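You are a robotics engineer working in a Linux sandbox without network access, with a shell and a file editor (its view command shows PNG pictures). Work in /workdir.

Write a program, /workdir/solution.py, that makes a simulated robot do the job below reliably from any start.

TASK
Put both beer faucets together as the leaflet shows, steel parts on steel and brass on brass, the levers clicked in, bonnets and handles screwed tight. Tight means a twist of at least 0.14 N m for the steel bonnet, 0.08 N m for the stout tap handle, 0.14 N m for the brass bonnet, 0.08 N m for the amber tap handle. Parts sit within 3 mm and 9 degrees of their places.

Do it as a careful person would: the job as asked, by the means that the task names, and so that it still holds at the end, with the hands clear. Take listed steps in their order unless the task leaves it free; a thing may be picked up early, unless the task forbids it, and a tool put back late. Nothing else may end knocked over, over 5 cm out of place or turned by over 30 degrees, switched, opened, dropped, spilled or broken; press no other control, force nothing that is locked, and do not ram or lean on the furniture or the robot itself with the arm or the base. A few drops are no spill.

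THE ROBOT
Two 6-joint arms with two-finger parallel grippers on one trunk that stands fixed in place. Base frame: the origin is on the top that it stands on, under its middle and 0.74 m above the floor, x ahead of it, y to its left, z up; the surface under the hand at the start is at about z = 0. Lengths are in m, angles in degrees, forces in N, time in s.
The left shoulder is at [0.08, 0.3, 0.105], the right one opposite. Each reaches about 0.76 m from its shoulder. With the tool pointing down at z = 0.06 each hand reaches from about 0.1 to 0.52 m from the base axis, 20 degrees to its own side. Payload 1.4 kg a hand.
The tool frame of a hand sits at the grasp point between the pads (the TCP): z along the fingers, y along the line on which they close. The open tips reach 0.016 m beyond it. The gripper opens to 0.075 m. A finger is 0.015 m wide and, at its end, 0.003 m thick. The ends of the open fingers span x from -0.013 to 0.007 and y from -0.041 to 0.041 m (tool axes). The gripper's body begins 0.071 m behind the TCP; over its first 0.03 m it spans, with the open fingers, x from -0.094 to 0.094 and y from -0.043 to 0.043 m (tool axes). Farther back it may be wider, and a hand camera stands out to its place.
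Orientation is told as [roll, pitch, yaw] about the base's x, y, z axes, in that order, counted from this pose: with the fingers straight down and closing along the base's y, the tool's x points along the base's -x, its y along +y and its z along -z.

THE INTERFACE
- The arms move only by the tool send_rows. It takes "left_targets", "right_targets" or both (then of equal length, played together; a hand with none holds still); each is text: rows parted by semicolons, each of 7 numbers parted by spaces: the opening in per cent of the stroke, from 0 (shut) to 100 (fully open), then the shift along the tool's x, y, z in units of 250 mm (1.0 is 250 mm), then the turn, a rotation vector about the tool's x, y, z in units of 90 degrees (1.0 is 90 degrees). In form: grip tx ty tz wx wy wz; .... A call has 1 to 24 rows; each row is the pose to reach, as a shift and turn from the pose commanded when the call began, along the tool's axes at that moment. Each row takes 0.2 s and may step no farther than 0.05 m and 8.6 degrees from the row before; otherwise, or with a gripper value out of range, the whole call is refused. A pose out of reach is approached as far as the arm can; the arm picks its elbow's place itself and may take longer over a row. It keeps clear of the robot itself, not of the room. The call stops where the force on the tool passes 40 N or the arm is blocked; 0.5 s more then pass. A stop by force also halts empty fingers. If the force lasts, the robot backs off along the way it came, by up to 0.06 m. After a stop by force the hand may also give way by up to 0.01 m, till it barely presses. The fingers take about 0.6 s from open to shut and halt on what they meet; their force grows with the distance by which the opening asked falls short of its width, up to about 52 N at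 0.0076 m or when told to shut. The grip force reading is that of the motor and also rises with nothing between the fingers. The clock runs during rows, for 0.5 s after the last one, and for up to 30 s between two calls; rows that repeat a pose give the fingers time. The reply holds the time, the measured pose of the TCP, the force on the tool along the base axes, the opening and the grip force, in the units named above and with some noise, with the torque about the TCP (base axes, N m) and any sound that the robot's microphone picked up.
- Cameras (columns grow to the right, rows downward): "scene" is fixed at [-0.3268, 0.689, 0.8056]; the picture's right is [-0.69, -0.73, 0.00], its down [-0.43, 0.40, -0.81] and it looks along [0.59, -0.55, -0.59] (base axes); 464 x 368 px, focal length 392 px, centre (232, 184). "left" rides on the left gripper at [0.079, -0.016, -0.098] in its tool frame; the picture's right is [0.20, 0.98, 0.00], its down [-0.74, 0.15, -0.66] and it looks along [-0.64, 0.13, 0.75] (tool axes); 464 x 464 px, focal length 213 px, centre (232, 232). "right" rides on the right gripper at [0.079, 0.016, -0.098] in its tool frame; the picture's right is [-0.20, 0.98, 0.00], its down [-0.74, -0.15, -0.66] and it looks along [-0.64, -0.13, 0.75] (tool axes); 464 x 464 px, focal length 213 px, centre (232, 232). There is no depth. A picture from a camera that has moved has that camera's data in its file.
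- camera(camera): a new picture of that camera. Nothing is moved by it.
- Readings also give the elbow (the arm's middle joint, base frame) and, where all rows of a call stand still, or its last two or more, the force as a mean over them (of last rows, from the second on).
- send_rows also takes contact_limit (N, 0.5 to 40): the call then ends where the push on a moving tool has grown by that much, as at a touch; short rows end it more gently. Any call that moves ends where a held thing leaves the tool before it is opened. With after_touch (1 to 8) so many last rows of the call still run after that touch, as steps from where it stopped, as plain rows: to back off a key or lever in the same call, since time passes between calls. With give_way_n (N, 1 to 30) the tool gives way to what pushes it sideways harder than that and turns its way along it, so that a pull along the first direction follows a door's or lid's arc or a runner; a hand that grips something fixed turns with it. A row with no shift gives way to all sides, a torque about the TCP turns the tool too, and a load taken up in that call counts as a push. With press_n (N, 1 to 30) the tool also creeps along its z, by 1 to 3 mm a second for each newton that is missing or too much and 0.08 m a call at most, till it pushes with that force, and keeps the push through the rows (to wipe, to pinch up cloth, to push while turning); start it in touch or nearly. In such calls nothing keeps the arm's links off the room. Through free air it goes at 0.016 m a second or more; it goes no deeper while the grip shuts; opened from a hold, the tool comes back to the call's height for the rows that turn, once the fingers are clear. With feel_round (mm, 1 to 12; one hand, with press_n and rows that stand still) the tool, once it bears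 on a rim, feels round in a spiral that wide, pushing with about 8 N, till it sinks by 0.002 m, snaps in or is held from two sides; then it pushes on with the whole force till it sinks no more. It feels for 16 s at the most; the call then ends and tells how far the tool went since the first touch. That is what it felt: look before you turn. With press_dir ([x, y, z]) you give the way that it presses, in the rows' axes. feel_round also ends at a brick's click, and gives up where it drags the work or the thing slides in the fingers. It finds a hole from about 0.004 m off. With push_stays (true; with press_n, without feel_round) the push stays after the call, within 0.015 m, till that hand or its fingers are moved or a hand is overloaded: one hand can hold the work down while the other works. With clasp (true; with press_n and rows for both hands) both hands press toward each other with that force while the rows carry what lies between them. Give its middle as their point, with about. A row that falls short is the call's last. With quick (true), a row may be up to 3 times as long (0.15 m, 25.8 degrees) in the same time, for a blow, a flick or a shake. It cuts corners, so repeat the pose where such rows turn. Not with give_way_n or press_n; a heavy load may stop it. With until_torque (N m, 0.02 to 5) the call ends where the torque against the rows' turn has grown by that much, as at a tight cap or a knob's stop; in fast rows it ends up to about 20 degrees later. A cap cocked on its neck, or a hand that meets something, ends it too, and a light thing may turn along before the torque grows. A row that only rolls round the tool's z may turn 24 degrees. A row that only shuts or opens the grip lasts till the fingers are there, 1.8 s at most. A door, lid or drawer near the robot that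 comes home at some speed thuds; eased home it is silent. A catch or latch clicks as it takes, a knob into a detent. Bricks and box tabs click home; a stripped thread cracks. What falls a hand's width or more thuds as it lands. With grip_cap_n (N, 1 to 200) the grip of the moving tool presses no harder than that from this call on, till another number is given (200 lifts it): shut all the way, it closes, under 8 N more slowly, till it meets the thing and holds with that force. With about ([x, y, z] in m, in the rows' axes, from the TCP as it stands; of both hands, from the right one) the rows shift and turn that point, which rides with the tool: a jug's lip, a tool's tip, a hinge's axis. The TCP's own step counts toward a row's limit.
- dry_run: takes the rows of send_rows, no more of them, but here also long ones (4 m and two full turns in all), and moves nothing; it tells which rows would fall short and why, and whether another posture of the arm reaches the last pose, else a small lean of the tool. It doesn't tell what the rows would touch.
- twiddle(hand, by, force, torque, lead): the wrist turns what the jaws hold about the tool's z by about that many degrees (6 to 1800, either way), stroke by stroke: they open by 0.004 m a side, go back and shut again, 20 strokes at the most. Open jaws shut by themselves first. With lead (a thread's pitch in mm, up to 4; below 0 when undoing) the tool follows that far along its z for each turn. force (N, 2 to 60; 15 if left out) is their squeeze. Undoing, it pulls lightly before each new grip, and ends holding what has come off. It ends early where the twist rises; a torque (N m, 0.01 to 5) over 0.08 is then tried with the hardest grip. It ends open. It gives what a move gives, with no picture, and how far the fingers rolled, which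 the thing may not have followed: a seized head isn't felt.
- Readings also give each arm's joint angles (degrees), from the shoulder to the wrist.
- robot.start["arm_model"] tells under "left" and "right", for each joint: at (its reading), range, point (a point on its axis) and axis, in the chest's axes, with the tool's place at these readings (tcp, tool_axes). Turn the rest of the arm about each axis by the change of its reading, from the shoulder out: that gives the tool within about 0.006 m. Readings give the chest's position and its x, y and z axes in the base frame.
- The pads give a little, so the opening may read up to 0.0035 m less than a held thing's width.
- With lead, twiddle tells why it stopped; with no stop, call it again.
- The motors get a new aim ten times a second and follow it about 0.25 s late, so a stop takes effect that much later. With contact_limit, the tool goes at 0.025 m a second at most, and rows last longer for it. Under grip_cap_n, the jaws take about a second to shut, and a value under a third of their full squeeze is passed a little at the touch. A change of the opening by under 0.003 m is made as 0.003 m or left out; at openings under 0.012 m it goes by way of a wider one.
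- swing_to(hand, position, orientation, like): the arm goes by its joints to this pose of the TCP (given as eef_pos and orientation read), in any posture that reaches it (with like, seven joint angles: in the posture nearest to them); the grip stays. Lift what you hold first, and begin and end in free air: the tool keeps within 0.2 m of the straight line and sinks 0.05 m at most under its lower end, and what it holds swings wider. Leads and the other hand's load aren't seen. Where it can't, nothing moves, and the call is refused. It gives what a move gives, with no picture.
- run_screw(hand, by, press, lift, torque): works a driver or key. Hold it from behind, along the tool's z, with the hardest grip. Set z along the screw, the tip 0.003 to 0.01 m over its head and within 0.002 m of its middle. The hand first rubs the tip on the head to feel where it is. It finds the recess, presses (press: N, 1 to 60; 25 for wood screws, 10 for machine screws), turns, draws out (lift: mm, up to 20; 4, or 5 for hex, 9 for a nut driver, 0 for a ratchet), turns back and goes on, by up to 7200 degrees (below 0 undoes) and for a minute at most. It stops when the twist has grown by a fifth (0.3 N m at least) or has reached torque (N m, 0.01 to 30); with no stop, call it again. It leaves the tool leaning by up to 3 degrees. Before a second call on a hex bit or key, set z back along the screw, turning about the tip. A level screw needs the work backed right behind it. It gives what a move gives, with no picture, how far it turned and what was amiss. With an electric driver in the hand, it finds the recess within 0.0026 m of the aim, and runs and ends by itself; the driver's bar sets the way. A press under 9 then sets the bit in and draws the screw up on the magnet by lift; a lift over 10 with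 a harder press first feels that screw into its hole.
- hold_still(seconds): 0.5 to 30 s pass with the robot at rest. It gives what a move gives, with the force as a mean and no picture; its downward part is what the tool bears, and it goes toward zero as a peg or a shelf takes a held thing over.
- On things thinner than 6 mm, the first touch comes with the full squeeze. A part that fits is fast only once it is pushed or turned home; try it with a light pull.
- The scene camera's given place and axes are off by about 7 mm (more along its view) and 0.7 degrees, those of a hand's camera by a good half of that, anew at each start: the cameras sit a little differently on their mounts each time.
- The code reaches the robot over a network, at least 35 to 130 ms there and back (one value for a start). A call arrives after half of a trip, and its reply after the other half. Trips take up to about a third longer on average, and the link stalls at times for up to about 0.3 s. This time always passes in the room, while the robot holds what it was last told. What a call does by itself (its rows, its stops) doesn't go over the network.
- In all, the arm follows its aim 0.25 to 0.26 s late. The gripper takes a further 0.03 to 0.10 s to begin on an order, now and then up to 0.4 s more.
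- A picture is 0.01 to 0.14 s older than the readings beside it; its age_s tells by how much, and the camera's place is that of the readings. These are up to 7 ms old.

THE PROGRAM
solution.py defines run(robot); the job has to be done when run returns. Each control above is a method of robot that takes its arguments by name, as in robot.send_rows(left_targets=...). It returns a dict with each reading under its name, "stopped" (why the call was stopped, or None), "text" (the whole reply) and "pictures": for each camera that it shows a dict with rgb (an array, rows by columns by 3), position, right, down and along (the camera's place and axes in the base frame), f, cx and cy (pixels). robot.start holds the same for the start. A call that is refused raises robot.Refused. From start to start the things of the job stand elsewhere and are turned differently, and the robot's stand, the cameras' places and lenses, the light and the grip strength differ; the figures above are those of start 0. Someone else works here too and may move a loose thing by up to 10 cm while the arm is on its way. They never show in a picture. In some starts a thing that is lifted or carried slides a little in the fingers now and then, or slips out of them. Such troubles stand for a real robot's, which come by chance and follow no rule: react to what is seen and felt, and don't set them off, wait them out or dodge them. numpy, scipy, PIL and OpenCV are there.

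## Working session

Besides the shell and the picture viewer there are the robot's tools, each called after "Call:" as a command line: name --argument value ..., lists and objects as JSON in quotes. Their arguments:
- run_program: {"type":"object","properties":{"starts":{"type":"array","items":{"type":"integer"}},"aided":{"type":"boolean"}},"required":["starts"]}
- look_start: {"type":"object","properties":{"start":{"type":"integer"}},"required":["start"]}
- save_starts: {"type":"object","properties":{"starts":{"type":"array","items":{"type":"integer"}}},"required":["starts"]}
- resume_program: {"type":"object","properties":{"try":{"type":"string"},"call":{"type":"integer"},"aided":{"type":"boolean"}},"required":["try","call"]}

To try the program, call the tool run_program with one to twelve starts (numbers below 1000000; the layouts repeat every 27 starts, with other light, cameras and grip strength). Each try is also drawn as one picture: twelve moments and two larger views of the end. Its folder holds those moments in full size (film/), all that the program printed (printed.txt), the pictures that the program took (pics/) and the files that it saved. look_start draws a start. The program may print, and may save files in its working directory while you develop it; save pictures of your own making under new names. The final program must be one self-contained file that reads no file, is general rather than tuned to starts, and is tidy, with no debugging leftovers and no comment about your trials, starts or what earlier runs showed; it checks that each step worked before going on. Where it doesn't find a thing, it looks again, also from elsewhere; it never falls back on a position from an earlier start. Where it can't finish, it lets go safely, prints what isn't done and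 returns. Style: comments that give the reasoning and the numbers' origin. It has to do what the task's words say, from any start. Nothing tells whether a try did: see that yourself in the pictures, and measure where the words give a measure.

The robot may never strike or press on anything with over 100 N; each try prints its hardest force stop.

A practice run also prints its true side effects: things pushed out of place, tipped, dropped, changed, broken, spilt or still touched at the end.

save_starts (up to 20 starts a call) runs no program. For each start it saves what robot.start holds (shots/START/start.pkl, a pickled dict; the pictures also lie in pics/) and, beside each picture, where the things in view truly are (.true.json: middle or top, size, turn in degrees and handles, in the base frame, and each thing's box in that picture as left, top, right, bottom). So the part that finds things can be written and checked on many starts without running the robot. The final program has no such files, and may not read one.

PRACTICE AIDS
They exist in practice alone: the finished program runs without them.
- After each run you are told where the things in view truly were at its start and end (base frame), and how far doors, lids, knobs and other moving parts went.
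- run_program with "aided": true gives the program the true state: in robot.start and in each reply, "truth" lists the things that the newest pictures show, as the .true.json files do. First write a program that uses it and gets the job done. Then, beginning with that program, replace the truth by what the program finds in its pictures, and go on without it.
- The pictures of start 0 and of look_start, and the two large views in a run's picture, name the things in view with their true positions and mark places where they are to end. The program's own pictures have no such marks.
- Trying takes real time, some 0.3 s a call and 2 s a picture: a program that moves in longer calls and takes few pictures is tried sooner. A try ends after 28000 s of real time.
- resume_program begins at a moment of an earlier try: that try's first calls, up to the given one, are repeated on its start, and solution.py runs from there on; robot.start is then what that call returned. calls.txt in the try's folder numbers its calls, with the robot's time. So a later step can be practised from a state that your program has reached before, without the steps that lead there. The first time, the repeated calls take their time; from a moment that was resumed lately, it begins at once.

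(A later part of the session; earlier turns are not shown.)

```bash
cd /workdir; cat src/i_hands.py src/k_run.py; cat dev/r1.py dev/h.py dev/mk.sh dev/res.sh
```

```text
# ======================================================================================
# Taking parts and putting them down
# ======================================================================================

class Lost(Trouble):
    """A part isn't where it was thought to be, or something unknown lies beside it."""

    def __init__(self, part, how, place):
        super().__init__(f"the {part.name} {how}")
        self.part, self.place = part, place


def grips(arm, width):
    """Whether the shut jaws are as wide as the part; the pads give by up to 3.5 mm."""
    return -3.7 * MM < arm.width - width < 2.5 * MM


class Hands:
    def __init__(self, scene):
        self.scene, self.room, self.arms = scene, scene.room, scene.arms
        self.planner = Planner(scene)
        self.arm = self.part = self.hold = self.width = None  # of the part in hand

    def approach(self, arm, tcp, axes, way_back, opening=None):
        """Goes to a pose short of this one, and tells whether the robot would go on to it."""
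        self.room.park(self.arms[-arm.side])
        short, goal = arm.motors_for(np.array([tcp + way_back, tcp]), np.array([axes] * 2))
        try:
            refused = arm.balks_at([short, goal], opening)
            if refused is None or abs(refused - goal).max() > abs(short - goal).max():
                self.room.travel(arm, short, opening)
                if arm.balks_at([goal]) is None:
                    return True
        except Trouble as trouble:
            log(trouble)
        log("spurned", goal / DEG)
        self.planner.spurn(arm, tcp, axes)
        return False

    def inspect(self, arm, part):
        """Takes a close look at a part, which has to bear it out. Gives the views."""
        self.room.park(self.arms[-arm.side])
        views = self.scene.close_views(arm, part)
        if views and not self.scene.refit(part, views, either_way=True):
            part.doubts.append(part.middle())
            raise Lost(part, "isn't where it was seen", part.middle())
        return views

    def take(self, part, arm, faucet):
        """Picks a part up; with a faucet, in a way that suits it. Tells whether there was one."""
        scene = self.scene
        views = self.inspect(arm, part)
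        untried = (pick for pick in self.planner.picks(part, [arm], faucet)
                   if not self.planner.is_spurned(arm, arm.motors_for(*pick.tool(part))))
        for pick in itertools.islice(untried, 40):
            if self.approach(arm, *pick.tool(part), pick.way_out, pick.opening):
                break
        else:
            return False
        views.append(scene.look(arm))
        if not scene.refit(part, views):
            raise Lost(part, "was moved", part.middle())
        self.reach_down(part, pick, views)
        arm.shut(FITTINGS[part.shape].force)
        if not grips(arm, pick.width):
            missed = Lost(part, f"wasn't in the jaws ({arm.width / MM:.1f} mm)", part.middle())
            self.planner.spurn(arm, *pick.tool(part))
            self.back_off(arm, pick.opening, RAISE * UP)
            self.back_off(arm, pick.opening, pick.way_out - RAISE * UP)
            raise missed
        self.arm, self.part, self.width = arm, part, arm.width
        self.note(Hold.on(arm, part.foot, part.axis))
        scene.put(part, None)
        arm.shift(RAISE * UP)
        arm.shift(pick.way_out - RAISE * UP)
        self.check_hold()
        return True

    def reach_down(self, part, pick, views):
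        """Brings the open jaws round a part. The table, where it is felt, corrects its height."""
        arm, scene = pick.arm, self.scene
        tcp, axes = pick.tool(part)
        arm.glide(tcp + RAISE * UP, axes, 6 * MM)
        arm.settle(tcp + RAISE * UP, axes, TIP_CORNERS.mean(0), 1.5 * MM)
        tips = np.concatenate([on_finger(TIP_CORNERS, finger, pick.opening) for finger in (-1, 1)])
        under = tcp + tips @ axes.T
        ground = scene.support(part.middle())
        level = (self.room.distance(under * [1, 1, 0] + (ground + 5 * MM) * UP, [part.name]).min() > 4 * MM
                 and all(abs(scene.support(point) - ground) < 1 * MM for point in under))
        if level and part.lowest() < ground + 3.5 * MM:
            arm.glide(tcp - (under[:, 2].min() - part.lowest() + 4.5 * MM) * UP, axes, 2.5 * MM)
            now, now_axes = arm.pose()
            felt = (now + tips @ now_axes.T)[:, 2].min()
            log(f"felt {felt / MM:.1f} seen {part.lowest() / MM:.1f}")
            if felt > part.lowest() + 4.5 * MM:
                self.planner.spurn(arm, tcp, axes)
                self.back_off(arm, pick.opening, pick.way_out)
                raise Lost(part, "has something in the way beside it", part.middle())
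            scene.put(part, part.foot + (felt - part.lowest()) * UP, part.axis)
            if not part.is_rod:
                scene.refit(part, views, (3, 2, 1.5), felt)
            tcp, axes = pick.tool(part)
        arm.glide(tcp, axes, 2.5 * MM)
        arm.settle(tcp, axes, TIP_CORNERS.mean(0), 0.7 * MM)

    def back_off(self, arm, opening, way):
        """Opens the jaws and draws them away, as far as the arm reaches."""
        arm.relax()
        arm.open(opening)
        tcp, axes = arm.pose()
        ends = tcp + np.linspace(1, 0.1, 10)[:, None] * way
        reachable = joint_room(arm.motors_for(ends, np.array([axes] * 10))) > 2 * DEG
        if reachable.any():
            arm.glide(ends[reachable.argmax()], axes, 6 * MM)

    def note(self, hold):
        self.hold, self.arm.load = hold, hold.balls(self.part.shape)

    def forget(self):
        self.arm.load = NO_LOAD
        self.arm = self.part = self.hold = None

    def check_grip(self):
        if self.arm.width < self.width - 3 * MM:
            lost = Lost(self.part, "slipped out", self.hold.part_pose(self.arm)[0])
            self.forget()
            raise lost

    def check_hold(self):
        """Looks how far the part has slid in the jaws. One camera can't tell how it leans."""
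        arm, part = self.arm, self.part
        self.check_grip()
        view = self.scene.look(arm)
        view.blocked[:] = 0
        foot, axis, contrasts = part.fit([view], *self.hold.part_pose(arm), [1 * MM, 0.3 * MM, 1 * MM],
                                         0, (6, 4, 3, 2, 1.5), arm.pose()[1])
        hold = Hold.on(arm, foot, axis)
        log("hold", (hold.foot - self.hold.foot) / MM, contrasts)
        hook("hold", self, view, hold)
        if contrasts[0] > FOUND:
            self.note(hold)

    def post_watch(self):
        """Brings the other hand's camera beside the rod in hand; tells whether it got there."""
        room, watcher = self.room, self.arms[-self.arm.side]
        foot, axis = self.hold.part_pose(self.arm)
        target, across = foot + 0.4 * self.part.shape.length * axis, self.arm.pose()[1][:, 1]
        for farthest in (0.22, 0.32):
            postures, eyes = room.viewpoints(watcher, target, (farthest - 0.1, farthest),
                                             (45 * DEG, 90 * DEG), 20000, 0.03)
            aside = abs(unit(eyes - target) @ across)
            usable = (room.in_sight(watcher, postures, eyes, foot) & (aside > 0.45)
                      & ((eyes - target) @ self.arm.pose()[1][:, 2] > -0.05))
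            merit = aside - 3 * np.linalg.norm(eyes - target, axis=1)
            log("watch", len(postures), usable.sum(), merit[usable].max(initial=-9))
            if room.visit(watcher, postures[usable], merit[usable]):
                return True
        return False

    def watch(self):
        """Finds with both hands' cameras how the rod sits in the jaws; tells whether it shows."""
        arm = self.arm
        self.check_grip()
        tcp, axes = arm.pose()
        own, other = arm.look(), self.arms[-arm.side].look()
        other.blocked |= other.silhouette([
            tcp + on_finger(piece, finger, arm.width) @ axes.T
            for piece in FINGER_PIECES + [GRIPPER_BODY] for finger in (-1, 1)])
        foot, axis, contrasts = self.part.seek([own, other], *self.hold.part_pose(arm), axes)
        hold = Hold.on(arm, foot, axis, centred=False)
        log("watched", (hold.foot - self.hold.foot) / MM, f"{(hold.lean - self.hold.lean) / DEG:.1f} bank {hold.bank / DEG:.1f}", contrasts)
        hook("watch", self, [own, other], hold)
        if contrasts[1] > 0.45:
            self.note(hold)
        return contrasts[1] > 0.45

    def set_aside(self, faucet=None):
        """Puts the part in hand on the bare mat; with a faucet, where it can be taken there."""
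        arm, part, hold, opening = self.arm, self.part, self.hold, self.width + 13 * MM
        for foot, axis, spin in self.planner.resting_places(arm, part, hold, opening, faucet):
            tcp, axes = hold.tool(foot, spin, part_frame(axis))
            arrived = self.approach(arm, tcp, axes, LIFT * UP)
            self.check_grip()
            if arrived:
                break
        else:
            raise Trouble(f"there is no room to put the {part.name} down")
        arm.glide(tcp + 6 * MM * UP, axes, 6 * MM)
        arm.glide(tcp - 2 * MM * UP, axes, 2 * MM)
        self.scene.put(part, hold.part_pose(arm)[0] * [1, 1, 0] + foot[2] * UP, axis)
        self.forget()
        self.back_off(arm, opening, LIFT * UP)

    def get_free(self):
        """After a mishap: puts down what is carried, and draws back from whatever is near."""
        if self.part:
            self.check_grip()
            # Straight up frees it from a neck or a lever.
            self.back_off(self.arm, 0.0, (STEM * MM + 25 * MM) * UP)
            self.set_aside()
        for arm in self.arms.values():
            if self.room.clearance(arm, arm.motors)[0] < 8 * MM:
                self.back_off(arm, max(arm.opening, arm.width + 10 * MM), -40 * MM * arm.pose()[1][:, 2])

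    def move_aside(self, part):
        """Takes a part out of another's way; tells whether a hand could get at it."""
        for pick in self.planner.picks(part, self.arms.values())[:1]:
            if self.take(part, pick.arm, None):
                self.set_aside()
                return True
        return False

    def make_room(self, part):
        """Sees to it that a part can be taken: by a closer look, or by moving a neighbour."""
        arms, planner = self.arms.values(), self.planner
        self.inspect(min(arms, key=lambda arm: level_distance(arm_foot(arm.side), part.foot)), part)
        if planner.picks(part, arms):
            return
        near = [other for other in self.scene.loose_parts()
                if other is not part and level_distance(other.middle(), part.middle()) < 0.13]
        near.sort(key=lambda other: (not planner.picks(part, arms, ignore=[other.name]),
                                     min(solid.distance(part.middle()) for solid in other.solids())))
        if not (planner.picks(part, arms, ignore=[other.name for other in near])
                and any(self.move_aside(other) for other in near)):
            part.doubts.append(part.middle())
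            raise Lost(part, "is where no hand can get at it", part.middle())

    def fetch(self, part, faucet):
        """Ends with the part in hand, held so that it can be brought to the faucet."""
        for _ in range(6):
            onward = faucet
            picks = self.planner.picks(part, self.arms.values(), faucet)
            if not picks or picks[0].merit < 0.15:
                aside = self.planner.picks(part, self.arms.values())
                if aside and (not picks or aside[0].merit > picks[0].merit + 0.25):
                    picks, onward = aside, None
            log(part.name, *[f"{pick.arm.name} lean {pick.hold.lean / DEG:.0f} merit {pick.merit:.2f}" for pick in picks[:1]], "" if onward else "aside")
            if not picks:
                self.make_room(part)
            elif self.take(part, picks[0].arm, onward):
                if onward:
                    return
                self.set_aside(faucet)
        raise Trouble(f"the {part.name} can't be taken in a way that suits its faucet")


LEAFLET = ("seat", "lever", "cup", "bonnet", "collar", "handle")  # each on both faucets in turn


def run(robot):
    job, undone = Job(robot), {}
    if not job.insist(job.look_over):
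        print("Not done: nothing is fitted, as the table couldn't be made out.")
    for kind in LEAFLET:
        for faucet in job.faucets:
            if faucet in undone or not job.insist(job.fit, kind, faucet):
                undone.setdefault(faucet, []).append(kind)
    for faucet in job.faucets:
        if faucet not in undone and not job.insist(job.finish, faucet):
            undone[faucet] = ["standing the handle upright"]
    for arm in job.arms.values():
        job.insist(job.room.park, arm)
    for faucet in job.faucets:
        print(f"Not done on the {faucet.metal} faucet: {', '.join(undone[faucet])}." if faucet in undone
              else f"The {faucet.metal} faucet is put together.")
import traceback
STEPS=[(k,i) for k in('seat','lever','cup','bonnet','collar','handle') for i in(0,1)]
def h_hold(h,view,hold,tag='hold'):
    r=h.scene.robot; f,a=hold.part_pose(h.arm); mid=f+a*h.part.shape.length/2; t=true_of(r,h.part,mid); name=f'{r.n:04d}_{tag}'
    overlay(view,[(h.part.shape,*h.hold.part_pose(h.arm)),(h.part.shape,f,a)],name,*((120,2) if h.part.is_rod else (40,6)))
    v=copy.copy(view); v.rgb=v.rgb.astype(np.uint8); dump((v,h.part,h.hold,hold,h.arm.pose(),t),name+'.pkl')
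    if t: log('  true',tag,(mid-t['centre'])/MM,'tilt %.0f/%d'%(np.arccos(a[2])/DEG,t['tilt']))
def h_over(job,faucet):
    h=job.hands; h_hold(h,job.scene.look(h.arm),h.hold,'over')
class Halt(Exception): pass
def h_straight(job,part,views,f,a):
    r=job.scene.robot; t=true_of(r,part,part.middle())
    for k,v in enumerate(views): overlay(v,[(part.shape,part.foot,UP),(part.shape,f,a)],f'{r.n:04d}_straight{k}',120,2)
    if t: log('  true straight',t['centre'],t['tilt'],t['yaw'])
def h_watch(h,views,hold):
    r=h.scene.robot; f,a=hold.part_pose(h.arm); mid=f+a*h.part.shape.length/2; t=true_of(r,h.part,mid); name=f'{r.n:04d}_watch'
    for k,v in enumerate(views): overlay(v,[(h.part.shape,*h.hold.part_pose(h.arm)),(h.part.shape,f,a)],name+str(k),120,2)
    vs=[v.showing(v.rgb.astype(np.uint8)) for v in views]; dump((vs,h.part,h.hold,hold,h.arm.pose(),t),name+'.pkl')
    if t: log('  true watch',(mid-t['centre'])/MM,'tilt %.0f/%d'%(np.arccos(a[2])/DEG,t['tilt']))
def h_mishap(job,trouble):
    r=job.scene.robot; log('MISHAP',r.n,trouble,'|',' < '.join(f.name for f in traceback.extract_tb(trouble.__traceback__)[::-1][:4]),''.join(job.arms[1].heard[-3:]+job.arms[-1].heard[-3:]))
    dump((job,r.n,r.truth),f'mis{r.n}.pkl')
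HOOKS.update(hold=h_hold,over=h_over,straight=h_straight,watch=h_watch,mishap=h_mishap)
def steps(job,first=0,last=12):
    r=job.scene.robot
    for n,(kind,i) in list(enumerate(STEPS))[first:last]:
        f=job.faucets[i]; log('=====',n,kind,f.metal,'call',r.n,'t',r.last['time'])
        try:
            if not job.insist(job.fit,kind,f): log('GAVE UP'); print('GAVE UP',n); return
        except Halt: return
        except Exception: traceback.print_exc(); log(traceback.format_exc()); return
        p=job.part_for(kind,f); a=min(job.arms.values(),key=lambda a:level_distance(a.pose()[0],f.rim)); snap(a.look(),f'{r.n:04d}_done'); t=true_of(r,p,p.middle())
        if t: log('  done',t['centre'],t['tilt'],(p.middle()-t['centre'])/MM)
        dump((job,r.n,r.truth),f'ck{n+1}.pkl'); log('CK',n+1,r.n)
    if last<12: return
    for f in job.faucets: job.insist(job.finish,f)
    for a in job.arms.values(): job.room.park(a)
    log('END',r.n,r.last['time'])
def run(robot):
    job=Job(Proxy(robot)); job.look_over(); job.scene.calibration.sightings=[]; r=job.scene.robot
    dump((job,r.n,r.truth),'ck0.pkl'); log('CK',0,r.n,[p.name for p in job.scene.parts if p.foot is None]); steps(job)

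# ---------------- dev harness (not part of the final program) ----------------
import pickle,os,time,sys
np.set_printoptions(precision=2,suppress=True,linewidth=200)
VERBOSE=False
class Proxy:
    def __init__(s,robot):
        s.r=robot; s.start=robot.start; s.Refused=robot.Refused; s.n=0; s.truth={}; s.last=robot.start; s.log=[]; s.note(robot.start)
    def note(s,rep):
        if 'time' in rep: s.last=rep
        s.seen=rep.get('truth') or []
        if isinstance(s.seen,dict): s.seen=s.seen.get('things',[])
        for t in s.seen:
            L=s.truth.setdefault(t['name'],[]); two=t['name'] in('lever seat','bearing cup','drying board')
            if not two: L[:]=[t]; continue
            d=[np.linalg.norm(np.array(o['centre'])-t['centre']) for o in L]
            if d and min(d)<0.01: L[int(np.argmin(d))]=t
            else: L.append(t)
    def __getattr__(s,name):
        f=getattr(s.r,name)
        def call(**k):
            s.n+=1; rep=f(**k); s.note(rep)
            if name=='dry_run' and 'short' in rep['text'] and VERBOSE: print('DRY',rep['text'][:260],len(str(k).split(';')),str(k).split(';')[-1])
            return rep
        return call
class P_(pickle.Pickler):
    def persistent_id(s,o):
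        if isinstance(o,Proxy): return 'robot'
        if isinstance(o,Shape): return next(n for n in('SEAT','CUP','COLLAR','BONNET','LEVER','HANDLE') if globals()[n].length==o.length)
        if isinstance(o,type) and globals().get(o.__name__) is o and o.__name__!='Rotation': return o.__name__
        return None
def dump(o,path):
    with open(path,'wb') as f: P_(f).dump(o)
def load(path,robot=None):
    class U(pickle.Unpickler):
        def persistent_load(s,k): return robot if k=='robot' else globals()[k]
    with open(path,'rb') as f: return U(f).load()
def startno(): return os.path.basename(os.getcwd()).split('start')[-1]
def checkpoint(job,name):
    r=job.scene.robot; job.scene.calibration.sightings=[]; dump((job,r.n,r.truth),f'/workdir/ck/{name}_{startno()}.pkl'); print('CK',name,os.path.basename(os.getcwd()),'call',r.n,'t',r.last['time'])
def restore(robot,name):
    r=Proxy(robot); job,r.n,r.truth=load(f'/workdir/ck/{name}_{startno()}.pkl',r); return job
def snap(view,name): cv2.imwrite(name+'.png',view.rgb[...,::-1].astype(np.uint8))

def log(*a): print(*a,file=LOGF,flush=True)
LOGF=open('log.txt','w') if 'start' in os.path.basename(os.getcwd()) else sys.stdout
HOOKS={}
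def hook(name,*a):
    if name in HOOKS: HOOKS[name](*a)
TN={'amber handle':'amber tap handle','stout handle':'stout tap handle','first cup':'bearing cup','second cup':'bearing cup','first seat':'lever seat','second seat':'lever seat'}
def true_of(robot,part,near):
    L=[t for t in robot.seen if t['name']==TN.get(part.name,part.name)]
    return min(L,key=lambda t:np.linalg.norm(t['centre']-near)) if L else None
def overlay(v,items,name,half=40,z=6):
    c=v.pixels(items[0][1]+items[0][2]*min(items[0][0].length/2,0.03))
    M=np.array([[z,0,z*(half-c[0])],[0,z,z*(half-c[1])]]); im=cv2.warpAffine(v.rgb,M,(2*half*z,)*2,flags=cv2.INTER_CUBIC).clip(0,255).astype(np.uint8)[...,::-1].copy()
    for (shape,place,axis),col in zip(items,[(0,0,255),(0,255,0),(255,255,0)]):
        axes=axes_about(axis); e=shape.edges((v.place-place)@axes,1.5*MM).moved(place,axes)
        for a in v.pixels(e.points)@M[:,:2].T+M[:,2]: cv2.circle(im,tuple((a*16).astype(int)),14,col,-1,cv2.LINE_AA,4)
    cv2.imwrite(name+'.png',im)
#!/bin/bash
cd /workdir; cat src/*.py dev/h.py "$@" > solution.py
#!/bin/bash
# res.sh TRY N [extra file]: build a solution that resumes from checkpoint N of that try
cd /workdir; cat > tmp/res.py <<EOT
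def run(robot):
    r=Proxy(robot); job,r.n,r.truth=load('/workdir/runs/$1/ck$2.pkl',r); steps(job,$2)
EOT
dev/mk.sh dev/r1.py tmp/res.py $3; grep "^CK $2 " runs/$1/log.txt
```

```bash
cd /workdir; cat src/j_job.py
```

```text
# ======================================================================================
# The job
# ======================================================================================

# Where to try next when a part catches on the mouth (mm; first along the hand's facing,
# the way that its camera judges worst). The fits and their chamfers allow about 1.3 mm.
OFFSETS = np.array([(0, 0), (1.8, 0), (-1.8, 0), (0, 1.8), (0, -1.8), (3.3, 1.2), (-3.3, -1.2),
                    (-2.7, 2), (2.7, -2), (1, 3.4), (-1, -3.4), (5, 0), (-5, 0)]) * MM


class Thread:
    """How a part is screwed on: holds to run it down, and holds for its last, firm turns.

    Those are made with `grip` and `load` (N; along the hand's facing and up), and have to
    meet `twist` (N m).
    """

    def __init__(self, running_holds, firm_holds, grip, load, twist):
        self.running_holds, self.firm_holds = running_holds, firm_holds
        self.grip, self.load, self.twist = grip, np.array([load[0], 0, load[1]]), twist


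THREAD_LENGTH = 1120 * DEG  # both threads take three turns
BONNET_HOLDS = [Hold.from_end(lean * DEG, 4 * MM) for lean in (22, 15, 30)]
THREADS = {
    # The pads slip on a bonnet at 0.012 N m for each N of grip, which spares its thread.
    BONNET: Thread(BONNET_HOLDS, BONNET_HOLDS, 30, (0, -1.5), 0.18),
    # A lever spins in its seat at about 0.07 N m, which is all that its handle then gets.
    # Leant on the bonnet it stands 0.016 N m more for each N. The light pull lifts the handle
    # off the collar, so that the twist that the wrist feels is the thread's own.
    HANDLE: Thread([Hold.from_side(lean * DEG, 65 * MM, 9 * MM) for lean in (60, 50, 70, 85)],
                   [Hold.from_end(lean * DEG, 78 * MM) for lean in (32, 38, 45)], 52, (7, 3), 0.11)}


class Job:
    def __init__(self, robot):
        self.scene = Scene(robot)
        self.room, self.arms = self.scene.room, self.scene.arms
        self.hands = Hands(self.scene)
        self.planner = self.hands.planner
        self.faucets = []

    def look_over(self):
        scene = self.scene
        views = scene.calibrate()
        place, axes = stand_frame(scene.calibration.stand)
        self.faucets = [Faucet("steel", "stout", place + axes @ NECK_RIM),
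                        Faucet("brass", "amber", place + axes @ (NECK_RIM * [1, -1, 1]))]
        scene.take_stock(scene.survey(TABLE_SPOTS, views))

    def part_for(self, kind, faucet):
        owner = {"seat": ("first", "second"), "cup": ("first", "second"), "handle": (faucet.beer,)}
        names = [f"{name} {kind}" for name in owner.get(kind, (faucet.metal,))]
        parts = [part for part in self.scene.parts if part.name in names and part.faucet in (None, faucet)]
        return min(parts, key=lambda part: -1 if part.faucet else np.inf if part.foot is None
                   else level_distance(part.foot, faucet.rim))

    def bring_over(self, faucet, screwed):
        """Carries the part in hand over its faucet. Gives the hand's facing there."""
        hands = self.hands
        arm, part, fitting = hands.arm, hands.part, FITTINGS[hands.part.shape]
        for _ in range(8):
            comfort = self.planner.ways_on(arm, hands.hold, part, faucet, hands.width)
            # The middle of a free range is the surest; a screw wants room to turn clockwise.
            merit = sum(np.roll(np.maximum(comfort, 0), k) for k in range(-2, 9 if screwed else 3))
            k = np.where(comfort > 0, merit * np.sqrt(np.maximum(comfort, 0)), -1).argmax()
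            if comfort[k] <= 0:
                break
            tcp, axes = hands.hold.tool(faucet.at(fitting.end + 4 * MM), FACINGS[k])
            arrived = hands.approach(arm, tcp, axes, (fitting.top - fitting.end + 11 * MM) * UP)
            hands.check_grip()
            if arrived:
                return FACINGS[k]
        raise Trouble(f"the {part.name} can't be brought over the {faucet.metal} faucet")

    def lower(self, faucet, facing):
        """Lowers the part in hand into the neck or over the lever, feeling for the opening."""
        hands = self.hands
        arm, fitting = hands.arm, FITTINGS[hands.part.shape]
        probe = min(7 * MM, fitting.mouth - fitting.end)

        def pose(height, offset):
            return hands.hold.tool(faucet.at(height) + turn(2, facing) @ np.r_[offset, 0], facing)

        def reached():
            return hands.hold.part_pose(arm)[0][2] - faucet.rim[2]

        def hover(height, offset):
            arm.glide(*pose(height + 3.5 * MM, offset), 3 * MM)
            arm.settle(*pose(height + 3.5 * MM, offset), hands.hold.foot, 0.5 * MM)

        def sink(height, offset, enough, push):
            # Aiming 2.5 mm too low presses with about 1 N.
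            arm.glide(*pose(height - 2.5 * MM, offset), 2 * MM)
            log("sink", offset / MM, turn(2, -facing) @ (hands.hold.part_pose(arm)[0] - faucet.rim) / MM)
            if reached() > enough:
                arm.play(arm.pushing(arm.motors_for(*pose(reached(), offset)), -push * UP) + DITHER)
                log("shake", turn(2, -facing) @ (hands.hold.part_pose(arm)[0] - faucet.rim) / MM)
            return reached() < enough

        watched = hands.part.shape is HANDLE and hands.post_watch() and hands.watch()
        if fitting.mouth - fitting.end < 10 * MM and not watched:
            # So short a way in can only be told from a touch beside the opening.
            beside = np.array([0, 6 * MM])
            hover(fitting.top + 2 * MM, beside)
            sink(fitting.mouth - 3.5 * MM, beside, np.inf, 0)
            hands.note(hands.hold.slid(fitting.mouth - reached()))
            arm.shift(5 * MM * UP)
        for k, offset in enumerate(OFFSETS):
            hover(fitting.mouth if k else fitting.top, offset)
            sunk = sink(fitting.mouth - probe, offset, fitting.mouth - 0.5 * probe, 2.5)
            if watched and hands.watch():
                # A handle pivots easily in the jaws, and may go down beside the lever.
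                foot = hands.hold.part_pose(arm)[0]
                sunk = reached() < fitting.mouth - 0.5 * probe and level_distance(foot, faucet.rim) < 5 * MM
            if sunk:
                break
            arm.shift((fitting.mouth + 4 * MM - reached()) * UP)
            hands.check_grip()
        else:
            raise Trouble(f"the {hands.part.name} won't go on")
        if fitting.end < fitting.mouth - probe:
            sink(fitting.end, OFFSETS[0], fitting.end + 2 * MM, 3.5)
        hands.check_grip()
        self.room.park(self.arms[-arm.side])

    def let_go(self, faucet, height):
        hands = self.hands
        arm, part, hold = hands.arm, hands.part, hands.hold
        hands.forget()
        part.faucet = faucet
        self.scene.put(part, faucet.at(height))
        self.withdraw(arm, hold, hands.width + 10 * MM, faucet)

    def withdraw(self, arm, hold, opening, faucet):
        tcp, axes = arm.pose()
        tops = [part.foot[2] + part.shape.length for part in self.scene.parts if part.faucet is faucet]
        way = -40 * MM * axes[:, 2] if hold.lean > 40 * DEG else np.maximum(
            max(tops + [faucet.rim[2]]) + 25 * MM - tcp[2], 20 * MM) * unit(UP - axes[:, 2])
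        self.hands.back_off(arm, opening, way)

    def regrip(self, part, holds, width, sweep, load=0 * UP, sink=0.0):
        """Sets open jaws round a part on a faucet. Gives the arm, the hold and the free facings.

        They span up to `sweep`, clockwise, and leave room to push with `load` and to `sink`.
        """
        faucet, height, opening = part.faucet, part.foot[2] - part.faucet.rim[2], width + 11 * MM
        for _ in range(8):
            options = []
            for arm in self.arms.values():
                for rank, hold in enumerate(holds):
                    heights = height + np.array([-sink, 4 * MM])
                    comfort = self.planner.at_faucet(arm, hold, faucet, heights, opening, [part.name])
                    aims = arm.pushing(arm.motors_for(*hold.tool(part.foot, FACINGS)),
                                       turn(2, FACINGS) @ load)
                    comfort[joint_room(aims) < 3 * DEG] = -1
                    facings, ease = best_run(comfort, sweep)
                    nearness = level_distance(arm.pose()[0], faucet.rim) < 0.1
                    if len(facings) > 3:
                        options.append((len(facings) + 5 * ease - rank + 2 * nearness, arm, hold, facings))
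            if not options:
                break
            _, arm, hold, facings = max(options, key=lambda option: option[0])
            middle = facings[len(facings) // 2]
            tcp, axes = hold.tool(part.foot, middle)
            if self.hands.approach(arm, tcp, axes, -45 * MM * axes[:, 2], opening):
                arm.glide(tcp, axes)
                arm.settle(tcp, axes, TIP_CORNERS.mean(0), 0.8 * MM)
                self.stroke(arm, hold, part.foot, middle, facings[0])
                return arm, hold, facings
        raise Trouble(f"no hand can get at the {part.name} on its faucet")

    def click(self, part):
        """Stands a lever upright in its neck, and presses it straight down till it snaps in."""
        faucet, fitting = part.faucet, FITTINGS[LEVER]
        # It may have toppled by 25 degrees, its top by 20 mm; the jaws right it one way at a time.
        holds = [Hold.from_end(lean * DEG, 32 * MM) for lean in (22, 29, 36)]
        arm, hold, facings = self.regrip(part, holds, 45 * MM, 90 * DEG, [0, 0, -28], 12 * MM)
        opening = arm.opening
        arm.shut(10)
        arm.open(opening)
        self.stroke(arm, hold, part.foot, facings[0], facings[-1])
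        arm.settle(*hold.tool(part.foot, facings[-1]), TIP_CORNERS.mean(0), 0.8 * MM)
        self.take_hold(arm, hold, part, 45)
        start, pushes = arm.motors.copy(), [0]
        arm.heard.clear()
        # The catch takes at 15 to 18 N.
        for push in (8, 12, 15, 18, 21, 24, 28):
            arm.play([arm.pushing(start, -force * UP) for force in np.linspace(pushes[-1], push, 4)])
            pushes.append(push)
            log("push", push, (hold.part_pose(arm)[0] - faucet.rim) / MM, arm.heard[-1])
            if "snap" in "".join(arm.heard):
                break
        clicked = "snap" in "".join(arm.heard)
        arm.relax()
        if clicked:
            self.scene.put(part, faucet.at(fitting.home))
        self.withdraw(arm, hold, 24 * MM, faucet)
        if not clicked:
            raise Trouble(f"the {part.name} didn't click")

    def stroke(self, arm, hold, foot, first, last, load=0 * UP):
        """Swings the hand about a part's axis. Gives the twist (N m) that it ends with."""
        facings = np.linspace(first, last, int(abs(last - first) / (5.5 * DEG)) + 2)[1:]
        forces = turn(2, facings) @ load
        arm.trace(*hold.tool(foot, facings), forces)
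        # The roll joint tells best: it has the least friction, and the load hardly turns it.
        behind = abs(arm.aim - arm.pushing(arm.motors, forces[-1]))[5] * STIFFNESS[5]
        return (behind - ROLL_FRICTION) / np.cos(hold.lean)

    def take_hold(self, arm, hold, part, force):
        """Shuts the jaws on a part on a faucet, which has to be there."""
        faucet, width = part.faucet, width_at(part.shape, hold)
        arm.shut(force)
        if not grips(arm, width):
            self.withdraw(arm, hold, width + 12 * MM, faucet)
            part.faucet = None
            raise Lost(part, "has left its faucet", faucet.rim)

    def run_down(self, part, angle):
        """Turns a part down its thread with a light grip, by this angle or till it resists."""
        thread = THREADS[part.shape]
        arm, hold, facings = self.regrip(part, thread.running_holds, 2 * part.shape.radius, 150 * DEG)
        opening = arm.opening
        while True:
            self.take_hold(arm, hold, part, 20)
            twist = self.stroke(arm, hold, part.foot, facings[0], facings[-1], -1.5 * UP)
            angle -= facings[0] - facings[-1]
            log(f"left {angle / DEG:.0f} twist {twist:.2f} width {arm.width / MM:.1f}", arm.heard[-1])
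            arm.play([arm.motors_for(*hold.tool(part.foot, facings[-1]))] * 2, opening)
            if angle < 0 or (part.shape is BONNET and twist > 0.15):
                break
            self.stroke(arm, hold, part.foot, facings[-1], facings[0])
        self.withdraw(arm, hold, opening, part.faucet)

    def tighten(self, part):
        """Gives a part short firm turns; tells whether it stood the twist through two of them."""
        thread = THREADS[part.shape]
        arm, hold, facings = self.regrip(part, thread.firm_holds, 2 * part.shape.radius, 45 * DEG,
                                         thread.load)
        opening, stops, twists = arm.opening, np.linspace(facings[0], facings[-1], 7), [0]
        while True:
            self.take_hold(arm, hold, part, thread.grip)
            arm.lean_on(turn(2, facings[0]) @ thread.load)
            felt = [self.stroke(arm, hold, part.foot, *ends, thread.load) for ends in zip(stops, stops[1:])]
            twists.append(np.mean(felt[1:]))
            log("twists", np.array(felt), f"{arm.name} lean {hold.lean / DEG:.0f}", facings[[0, -1]] / DEG,
                (hold.part_pose(arm)[0] - part.foot) / MM, "".join(arm.heard[-8:]))
            tight = min(twists[-2:]) > thread.twist
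            if tight or len(twists) > 4:
                break
            arm.relax()
            arm.open(opening)
            self.stroke(arm, hold, part.foot, facings[-1], facings[0])
        self.withdraw(arm, hold, opening, part.faucet)
        return tight

    def straighten(self, part):
        """Stands a handle upright: its lever stays wherever it is left within some 3 degrees."""
        arm, hold, facings = self.regrip(part, THREADS[HANDLE].running_holds, 2 * HANDLE.radius, 90 * DEG)
        opening, ends = arm.opening, facings[[0, -1]]
        for _ in range(3):
            # The jaws centre it along one line at a time, and the camera judges one at a time.
            for before, facing in (ends[[0, 0]], ends):
                self.stroke(arm, hold, part.foot, before, facing)
                self.take_hold(arm, hold, part, 15)
                arm.settle(*hold.tool(part.foot, facing), TIP_CORNERS.mean(0), 0.6 * MM)
                arm.open(opening)
            views = [arm.look()]
            self.stroke(arm, hold, part.foot, ends[1], ends[0])
            views.append(arm.look())
            foot, axis, _ = part.fit(views, part.foot, UP, 1.5 * MM, 2 * DEG, (8, 5, 3, 2, 1.5),
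                                     by_paint=False)
            off = level_distance(foot + HANDLE.length / 2 * axis, part.foot)
            log(f"straight {off / MM:.1f}", (foot - part.foot) / MM, axis / DEG, _)
            hook("straight", self, part, views, foot, axis)
            if off < 1.6 * MM:
                break
        self.withdraw(arm, hold, opening, part.faucet)
        if off > 3 * MM:
            raise Trouble(f"the {part.name} stands {off / MM:.0f} mm off")

    def screw(self, part):
        """Screws a part that stands on its thread tight."""
        faucet, fitting = part.faucet, FITTINGS[part.shape]
        self.scene.put(part, faucet.at((fitting.end + fitting.home) / 2))
        for angle in (THREAD_LENGTH, np.pi, 2 * np.pi, THREAD_LENGTH):
            self.run_down(part, angle)
            self.scene.put(part, faucet.at(fitting.home))
            if self.tighten(part):
                return
        raise Trouble(f"the {part.name} won't come tight")

    def place(self, part, faucet):
        self.hands.fetch(part, faucet)
        fitting = FITTINGS[part.shape]
        facing = self.bring_over(faucet, part.shape is HANDLE)
        hook("over", self, faucet)
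        self.lower(faucet, facing)
        if part.shape is HANDLE:
            self.start_thread(faucet, facing)
        self.let_go(faucet, fitting.end if part.shape in (LEVER, BONNET, HANDLE) else fitting.home)

    def start_thread(self, faucet, facing):
        """Turns the handle in hand as far as there is room, so that it stands when let go."""
        hands = self.hands
        comfort = self.planner.ways_on(hands.arm, hands.hold, hands.part, faucet, hands.width)
        ahead = np.roll(comfort, -1 - abs(FACINGS - facing).argmin())[::-1]
        room = np.argmin(np.r_[ahead[1:9] > 0.12, False]) * 7.5 * DEG
        self.stroke(hands.arm, hands.hold, faucet.at(FITTINGS[HANDLE].end), facing, facing - room, -2 * UP)

    def search(self, kind, faucet):
        """The part for this step. If it isn't known where, looks again, also under the rods."""
        scene = self.scene
        if self.part_for(kind, faucet).foot is None:
            scene.take_stock(scene.survey(TABLE_SPOTS))
        # A rod that lies on another part is raised by it.
        for rod in sorted((part for part in scene.loose_parts() if part.is_rod),
                          key=lambda rod: rod.shape.radius + scene.support(rod.middle()) - rod.middle()[2]):
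            if self.part_for(kind, faucet).foot is None and rod.foot is not None:
                place = rod.middle()
                if self.hands.move_aside(rod):
                    scene.look_round(place)
        part = self.part_for(kind, faucet)
        if part.foot is None:
            raise Trouble(f"the {part.name} can't be found")
        return part

    def fit(self, kind, faucet):
        """Does one step of the leaflet on one faucet, or what is left of it."""
        part = self.search(kind, faucet)
        if part.faucet is None:
            self.place(part, faucet)
        if part.shape is LEVER:
            self.click(part)
        if part.shape in THREADS:
            self.screw(part)

    def finish(self, faucet):
        """Leaves a faucet's handle upright; comes last, when no more work can nudge it."""
        if self.part_for("handle", faucet).faucet is None:
            self.fit("handle", faucet)
        self.straighten(self.part_for("handle", faucet))

    def insist(self, step, *arguments):
        """Tries a step till it is done, clearing up after each mishap. Tells whether it is."""
        for _ in range(6):
            try:
                step(*arguments)
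                return True
            except Trouble as trouble:
                print(f"Mishap: {trouble}.")
                hook("mishap", self, trouble)
                self.recover(trouble)
        return False

    def recover(self, trouble):
        """Empties and frees both hands, and looks for a part that got lost."""
        for _ in range(3):
            try:
                self.hands.get_free()
                if isinstance(trouble, Lost):
                    self.scene.put(trouble.part, None)
                    self.scene.look_round(trouble.place)
                return
            except Trouble as further:
                print(f"Mishap: {further}.")
                trouble = further if isinstance(further, Lost) else trouble


def best_run(comfort, sweep):
    """The longest clockwise run of free FACINGS within `sweep`, and its least comfort."""
    count = round(sweep / (7.5 * DEG)) + 1
    runs = [np.roll(comfort[::-1], k + 1)[:count] for k in range(len(comfort))]
    runs = [run[:np.argmin(np.r_[run > 0.12, False])] for run in runs]
    k = max(range(len(runs)), key=lambda k: (len(runs[k]), runs[k].min(initial=1), runs[k].sum()))
    return FACINGS[k] - 7.5 * DEG * np.arange(len(runs[k])), runs[k].min(initial=1)


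def width_at(shape, hold):
    """How wide a part is where the pads take it."""
    return 2 * shape.radius_at(hold.gap() + np.arange(0, 15, 3) * MM).max()
```

```bash
cd /workdir; diff tmp/f_old.py src/f_find.py; cp tmp/f_old.py src/f_find.py; cat dev/lib.py dev/sub.py dev/why.py dev/st.py dev/x3.py dev/x0.py; ls runs | tail -12; du -sh runs; df -h . | tail -1
```

```text
18c18
<     logs = np.log(cv2.GaussianBlur(view.rgb, (0, 0), 0.5) + 8)
---
>     logs = np.log(blurred(view.rgb, 0.5) + 8)
36,37c36,41
<     paints["grey"] = (ramp(tint @ GREY_FROM_MAT / (GREY_FROM_MAT @ GREY_FROM_MAT), 0.1, 0.9)
<                       * ramp(sum(paints.values()), 0.5, 0))
---
>     colourless = ramp(sum(paints.values()), 0.5, 0)
>     grey = tint @ GREY_FROM_MAT / (GREY_FROM_MAT @ GREY_FROM_MAT)
>     # Toward the lamps the mat has a pale sheen, so each pixel is judged against the mat near it.
>     bare = ((grey < 0.72) & (colourless > 0.8)).astype(np.float32)
>     sheen = np.clip(blurred(grey * bare, 15) / (blurred(bare, 15) + 0.01), 0, 0.65)
>     paints["grey"] = ramp((grey - sheen) / (1 - sheen), 0.1, 0.9) * colourless
52,54d55
< 
<     def blurred(image, width):
<         return cv2.GaussianBlur(image, (0, 0), width)
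import glob,sys
sys.path.insert(0,'/workdir/dev')
for _f in sorted(glob.glob('/workdir/src/*.py'))+['/workdir/dev/h.py']: exec(compile(open(_f).read(),_f,'exec'))
import plot
if 'Job' not in globals():
    class Job: pass
def use(f): exec(compile(open('/workdir/dev/'+f).read().split('\nif __name__')[0].split('\n',1)[1],f,'exec'),globals())
def ld(k,name='sur'):
    job,n,truth=load(f'/workdir/ck/{name}_{k}.pkl'); job.truth=truth
    for v in getattr(job,'views',[]): v.rgb=v.rgb.astype(np.float32)
    return job
def sub(f,a,b,n=1):
    f='/workdir/'+f; s=open(f).read(); assert a in s,(f,a); open(f,'w').write(s.replace(a,b) if n==0 else s.replace(a,b,n))
def cut(f,a,b,new):
    f='/workdir/'+f; s=open(f).read(); i=s.index(a); j=s.index(b,i) if b else len(s); open(f,'w').write(s[:i]+new+s[j:])
import sys; exec(open('/workdir/dev/lib.py').read())
def why(job,part,holds=None,op=10*MM,top=12):
    room=job.room if hasattr(job,'room') else job; out=[]
    for arm in room.arms.values():
        for hold,spins,width,merit in holds or holds_for(part):
            tcps,axes=hold.tool(part.foot,spins,part_frame(part.axis)); q=arm.motors_for(tcps,axes); jr=joint_room(q)
            for k in np.flatnonzero(jr>0.7*DEG):
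                g=room.clearance(arm,q[k],width+op,NO_LOAD,[part.name],True)[0]; out.append((g,arm,hold,spins[k],q[k],jr[k],width+op))
    for arm in room.arms.values():
        L=sorted([o for o in out if o[1] is arm],key=lambda o:-min(o[0],o[5]/DEG*MM))[:top]; print(arm.name,len([o for o in out if o[1] is arm]))
        for g,arm,hold,spin,q,jr,w in L:
            P,R=room.balls(arm,q,w,NO_LOAD); best=min([((s.distance(P[4:])-R[4:]).min(),n,4+(s.distance(P[4:])-R[4:]).argmin()) for n,S in room.solids.items() if n!=part.name for s in S]+[((P[4:,2]-R[4:]+5*MM*(R[4:]<5*MM)).min(),'floor',4+(P[4:,2]-R[4:]).argmin())])
            print('  gap %.1f lean %.0f bank %.0f spin %.0f room %.0f'%(g/MM,hold.lean/DEG,hold.bank/DEG,spin/DEG,jr/DEG),(q/DEG).round().astype(int),'%s %.1f ball %d'%(best[1],best[0]/MM,best[2]))
if __name__=='__main__':
    job,n,truth=load(sys.argv[1]); sc=getattr(job,'scene',job); why(sc.room,next(p for p in sc.parts if p.name==sys.argv[2]),top=int(sys.argv[3]))
import sys; exec(open('/workdir/dev/lib.py').read())
def show(job,truth):
    for p in job.scene.parts:
        T=truth.get(TN.get(p.name,p.name),[])
        if p.foot is None: print(p.name,None,[t['centre'] for t in T]); continue
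        t=min(T,key=lambda t:np.linalg.norm(t['centre']-p.middle())) if T else None
        print(p.name,p.middle()/MM,'ax',p.axis,'low %.1f'%(p.lowest()/MM),t and (p.middle()-t['centre'])/MM,t and t['tilt'])
if __name__=='__main__':
    job,n,truth=load(sys.argv[1]); show(job,truth); print([f.rim/MM for f in job.faucets])
YAW={}
def tru(job,arm,f,tag):
    arm.look(); r=job.scene.robot; s=''
    for t in r.seen:
        if level_distance(t['centre'],f.rim)<0.02 and 'bonnet' not in t['name']:
            s+=f" {t['name'][6:12]} {t['centre']} {t['foot_top_z']} d{wrap((t['yaw']-YAW.get(t['name'],t['yaw']))*DEG)/DEG:.0f}"; YAW[t['name']]=t['yaw']
    log('   T',tag,s)
_t=Job.tighten
def tighten(job,part):
    a=min(job.arms.values(),key=lambda a:level_distance(a.pose()[0],part.foot)); tru(job,a,part.faucet,'before'); w=_t(job,part); tru(job,a,part.faucet,'after'); return w
Job.tighten=tighten
def run(robot):
    r=Proxy(robot); job,r.n,r.truth=load('/workdir/runs/056_start3/ck5.pkl',r); room=job.room; part=job.part_for('cup',job.faucets[1])
    for side in(-1,1):
        arm=job.arms[side]; room.park(job.arms[-side]); C=[]
        for lean in(-28,-22,-12,0,12,22,30,38):
            for bank in(-20,-10,0,10,20):
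                h=Hold.from_end(lean*DEG,4*MM); h=Hold(h.foot,h.lean,bank*DEG); t,a=h.tool(part.foot,FACINGS); q=arm.motors_for(t,a); g=room.clearance(arm,q,26*MM,NO_LOAD,[part.name],True)
                C+=[(g[k],lean,bank,FACINGS[k],t[k],a[k]) for k in np.flatnonzero(g>-6*MM)]
        C.sort(key=lambda c:-c[0]); log(arm.name,len(C))
        if not C: continue
        c=C[0]
        for up in (0.06,0.09,0.12,0.15):
            try: room.travel(arm,arm.motors_for(c[4]+up*UP+[0.05,0,0],c[5]),26*MM); break
            except Trouble as e: log(e)
        for g,lean,bank,f,t,a in C[:200:3]:
            q=arm.motors_for(np.array([t+[0.04,0,0.04],t+[0.015,0,0.015],t]),np.array([a]*3))
            if not np.isfinite(q).all(): continue
            txt=r.dry_run(**arm.rows(q))['text']; log('%.1f l%d b%d f%.0f'%(g/MM,lean,bank,f/DEG),(q[-1]/DEG).round().astype(int),txt[:200].replace('\n',' '))
055_start0
056_start1
056_start2
056_start3
056_start4
057_start3
058_start2
058_start3
058_start4
058_start5
058_start6
058_start8
3.3G	runs
/dev/vda        252G  5.5G   76G   7% /
```

```bash
cd /workdir; grep -n -B12 -A6 MISHAP runs/058_start4/log.txt | cut -c1-200 | head -150
```

```text
6-find brass collar 0.43 [ 113.02 -178.44   -0.17] [ 0. -0.  1.]
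7-find first cup 0.67 [ 195.65 -231.16    1.8 ] [-0.  0.  1.]
8-find second cup 0.54 [111.7  134.72   0.63] [0. 0. 1.]
9-find steel bonnet 0.79 [ 257.05 -304.61    1.63] [-0.  0.  1.]
10-find steel lever 0.63 [187.16 -36.21   8.73] [-0.93 -0.37 -0.07]
11-find first seat 0.44 [ 271.94 -257.3     2.21] [-0.  0.  1.]
12-find second seat 0.44 [188.44 196.19   2.27] [ 0. -0.  1.]
13-find steel collar 0.81 [64.59 44.42  0.25] [0. 0. 1.]
14-CK 0 203 []
15-===== 0 seat steel call 203 t 314.4
16-second seat left lean 22 merit 0.93 
17-refit second seat [ 0.26 -1.98  0.34] [0.59 0.17]
18:MISHAP 211 the second seat isn't where it was seen | inspect < take < fetch < place 
19-refit second cup [-0.35 -0.07  1.67] [0.43 0.19 0.48]
20-find second seat 0.34 [344.07 434.06   0.33] [-0. -0.  1.]
21-first seat right lean 22 merit 0.94 
22-refit first seat [ 0.05 -0.41 -0.02] [0.52 0.44]
23-refit first seat [ 0.46  1.   -0.96] [0.53 0.35 0.64]
24-felt 0.3 seen 1.2
25-refit first seat [0.47 0.22 0.13] [0.54 0.26 0.63]
26-hold [ 1.36 -0.    1.21] [0.21]
27-  true hold [ -6.5  -11.42  -1.56] tilt 0/0
28-  true over [ 7.68 -9.69 -0.37] tilt 1/0
29-sink [0. 6.] [ 0.34  6.72 -0.06]
30-sink [0. 0.] [ 0.55 -0.21 -2.25]
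31-  done [0.235, 0.06, 0.11] 0 [ 7.08 -9.75  0.  ]
32-CK 1 271
33-===== 1 seat brass call 271 t 425.7
34-second seat left lean 22 merit 0.94 
35-refit second seat [-3.15 -4.79  4.03] [0.24 0.12]
36:MISHAP 279 the second seat isn't where it was seen | inspect < take < fetch < place 
37-refit stout handle [ 1.23 -5.58 -1.75] [0.21 0.14 0.17 0.19]
38-find stout handle 0.56 [343.27 434.7   10.64] [-0.47 -0.87  0.13]
39-find second seat 0.26 [185.83 194.     0.33] [0. 0. 1.]
40-robot [5.26 0.15 0.  ] -2.4841593628027105
41-find amber handle 0.73 [ 481.75 -243.64   10.55] [-0.81  0.59  0.04]
42-find stout handle 0.58 [341.92 435.57   7.41] [-0.44 -0.88  0.18]
43-find brass bonnet 0.47 [366.64 154.66   1.4 ] [ 0. -0.  1.]
44-find brass lever 0.62 [298.03 285.13  16.43] [-0.95 -0.24 -0.19]
45-find brass collar 0.50 [ 114.12 -177.38    2.27] [-0.  0.  1.]
46-find first cup 0.54 [112.52 132.93   2.42] [-0.  0.  1.]
47-find second cup 0.48 [ 196.4  -231.08    2.21] [0. 0. 1.]
48-find steel bonnet 0.78 [ 256.33 -305.55    0.55] [-0. -0.  1.]
49-find steel lever 0.73 [187.26 -35.19   9.56] [-0.92 -0.38 -0.08]
50-find second seat 0.25 [188.73 195.73   2.6 ] [0. 0. 1.]
51-find steel collar 0.76 [189.21 195.95  -2.41] [0. 0. 1.]
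52-refit stout handle [ 1.73 -0.22  3.3 ] [0.47 0.38]
53-refit stout handle [-0.64 -0.42  0.59] [0.44 0.35 0.47]
54:MISHAP 483 the left hand was stopped: stopped in row 4 (left hand): the held thing left the tool; the commanded pose is now the measured one | trace < glide < shift < take 
55-find stout handle 0.52 [343.45 431.02   9.71] [-0.49 -0.86  0.15]
56-find second seat 0.18 [295.26 367.9    0.04] [ 0. -0.  1.]
57-robot [4.61 0.28 0.  ] -2.608199886188492
58-find amber handle 0.78 [ 481.95 -243.48    9.76] [-0.81  0.59  0.05]
59-find stout handle 0.47 [343.98 432.01  12.82] [-0.48 -0.87  0.14]
60-find brass bonnet 0.47 [367.09 155.01   2.4 ] [-0.  0.  1.]
--
99-push 12 [  0.46   0.72 -21.39] 
100-push 15 [  0.63   0.93 -22.43] 
101-push 18 [  0.96   1.84 -23.42] 
102-push 21 [  1.52   1.96 -24.04] 
103-push 24 [  0.75   3.49 -31.49] snap
104-  done [0.235, 0.059, 0.136] 2 [ 7.08 -8.75 -0.1 ]
105-CK 3 814
106-===== 3 lever brass call 814 t 1074.0
107-brass lever left lean -77 merit 0.93 aside
108-refit brass lever [ 0.87  0.09 -0.4 ] [0.9  0.83]
109-refit brass lever [-0.09  0.04  0.06] [0.9  0.83 0.59]
110-felt 7.1 seen 0.7
111:MISHAP 830 the brass lever has something in the way beside it | reach_down < take < fetch < place 
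112-find brass lever 0.72 [298.23 285.51  15.81] [-0.95 -0.28 -0.15]
113-brass lever left lean -77 merit 0.93 aside
114-refit brass lever [-0.54 -0.17 -0.16] [0.88 0.87]
115-refit brass lever [-0.02 -0.03 -0.08] [0.88 0.87 0.77]
116-felt 1.3 seen 1.1
117-hold [-0.34 -0.   -0.17] [0.51]
--
216-refit steel collar [-0.06  0.34 -0.01] [ 0.82  0.82 -0.  ]
217-hold [-0.03  0.   -0.27] [0.15]
218-  true hold [ 7.12 -3.58  0.3 ] tilt 0/1
219-  true over [ 6.77 -9.99 -0.06] tilt 1/1
220-sink [0. 0.] [ 0.04  0.21 26.4 ]
221-sink [0. 0.] [0.87 0.47 9.11]
222-  done [0.235, 0.059, 0.147] 0 [ 7.08 -8.75  0.2 ]
223-CK 9 1342
224-===== 9 collar brass call 1342 t 1975.4
225-brass collar right lean 22 merit 0.99 
226-refit brass collar [ 0.19  0.64 -0.61] [0.61 0.46]
227-refit brass collar [ 0.07  0.31 -0.09] [0.63 0.42 0.57]
228:MISHAP 1360 the right hand was stopped: right hand out of reach, approached as far as the arm can | trace < glide < reach_down < take 
229-brass collar right lean 22 merit 0.99 
230-refit brass collar [ 0.02 -0.67  0.19] [0.59 0.69]
231-refit brass collar [-0.07  0.31  0.1 ] [0.58 0.66 0.56]
232:MISHAP 1377 the right hand was stopped: right hand out of reach, approached as far as the arm can | trace < glide < reach_down < take 
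233-brass collar right lean 22 merit 0.99 
234-refit brass collar [ 0.68 -0.11 -0.02] [0.65 0.69]
235-refit brass collar [-0.13  0.19 -0.17] [0.66 0.68 0.57]
236:MISHAP 1395 the right hand was stopped: right hand out of reach, approached as far as the arm can | trace < glide < reach_down < take 
237-brass collar right lean 22 merit 0.99 
238-refit brass collar [-0.99 -0.52 -0.23] [0.63 0.47]
239-spurned [ 74.52 -43.85 154.35  50.76 102.98  47.97]
240-spurned [ 75.76 -42.04 153.65  52.04 105.32  56.67]
241-spurned [ 76.76 -40.03 152.85  53.49 107.22  65.33]
242-spurned [ 77.52 -37.88 151.97  55.1  108.68  73.9 ]
243-spurned [ 78.04 -35.64 151.05  56.81 109.69  82.35]
244-spurned [ 78.33 -33.38 150.09  58.59 110.25  90.64]
245-spurned [ 56.69 -40.24 153.1   53.22  69.72 -48.36]
246-spurned [ 78.4  -31.15 149.12  60.38 110.39  98.73]
247-spurned [ 55.89 -38.07 152.25  54.83  68.18 -57.06]
248-spurned [ 55.33 -35.81 151.33  56.55  67.09 -65.65]
249-spurned [ 55.27 -26.97 147.49  63.7   66.98 -98.18]
250-spurned [ 55.   -33.52 150.37  58.34  66.45 -74.1 ]
251-refit brass collar [0.32 0.61 0.  ] [0.45 0.62 0.67]
252:MISHAP 1435 the right hand was stopped: right hand out of reach, approached as far as the arm can | trace < glide < reach_down < take 
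253-brass collar right lean 22 merit 0.97 
254-refit brass collar [-0.24  0.15  1.01] [0.54 0.62]
255-refit brass collar [ 0.27  0.09 -0.49] [0.5  0.65 0.68]
256:MISHAP 1452 the right hand was stopped: right hand out of reach, approached as far as the arm can | trace < glide < reach_down < take 
257-brass collar right lean 22 merit 0.97 
258-refit brass collar [ 0.76 -0.53  0.75] [0.68 0.64]
259-spurned [ 54.68 -28.84 148.04  62.27  66.44 -90.72]
260-spurned [ 54.58 -31.02 149.    60.46  66.24 -82.7 ]
261-spurned [ 82.94 -50.08 156.64  51.89 110.47  54.81]
262-spurned [ 85.06 -46.53 155.51  53.44 113.34  64.74]
263-spurned [ 86.57 -42.77 154.22  55.21 115.41  74.4 ]
264-spurned [ 87.52 -38.96 152.84  57.14 116.72  83.73]
265-spurned [ 87.97 -35.2  151.38  59.15 117.35  92.67]
266-spurned [ 88.   -31.6  149.89  61.19 117.39 101.17]
267-spurned [ 46.11 -42.73 154.53  55.14  61.48 -58.21]
268-refit brass collar [-0.54  0.51 -1.03] [0.62 0.63 0.65]
269:MISHAP 1485 the right hand was stopped: right hand out of reach, approached as far as the arm can | trace < glide < reach_down < take 
270-GAVE UP
```

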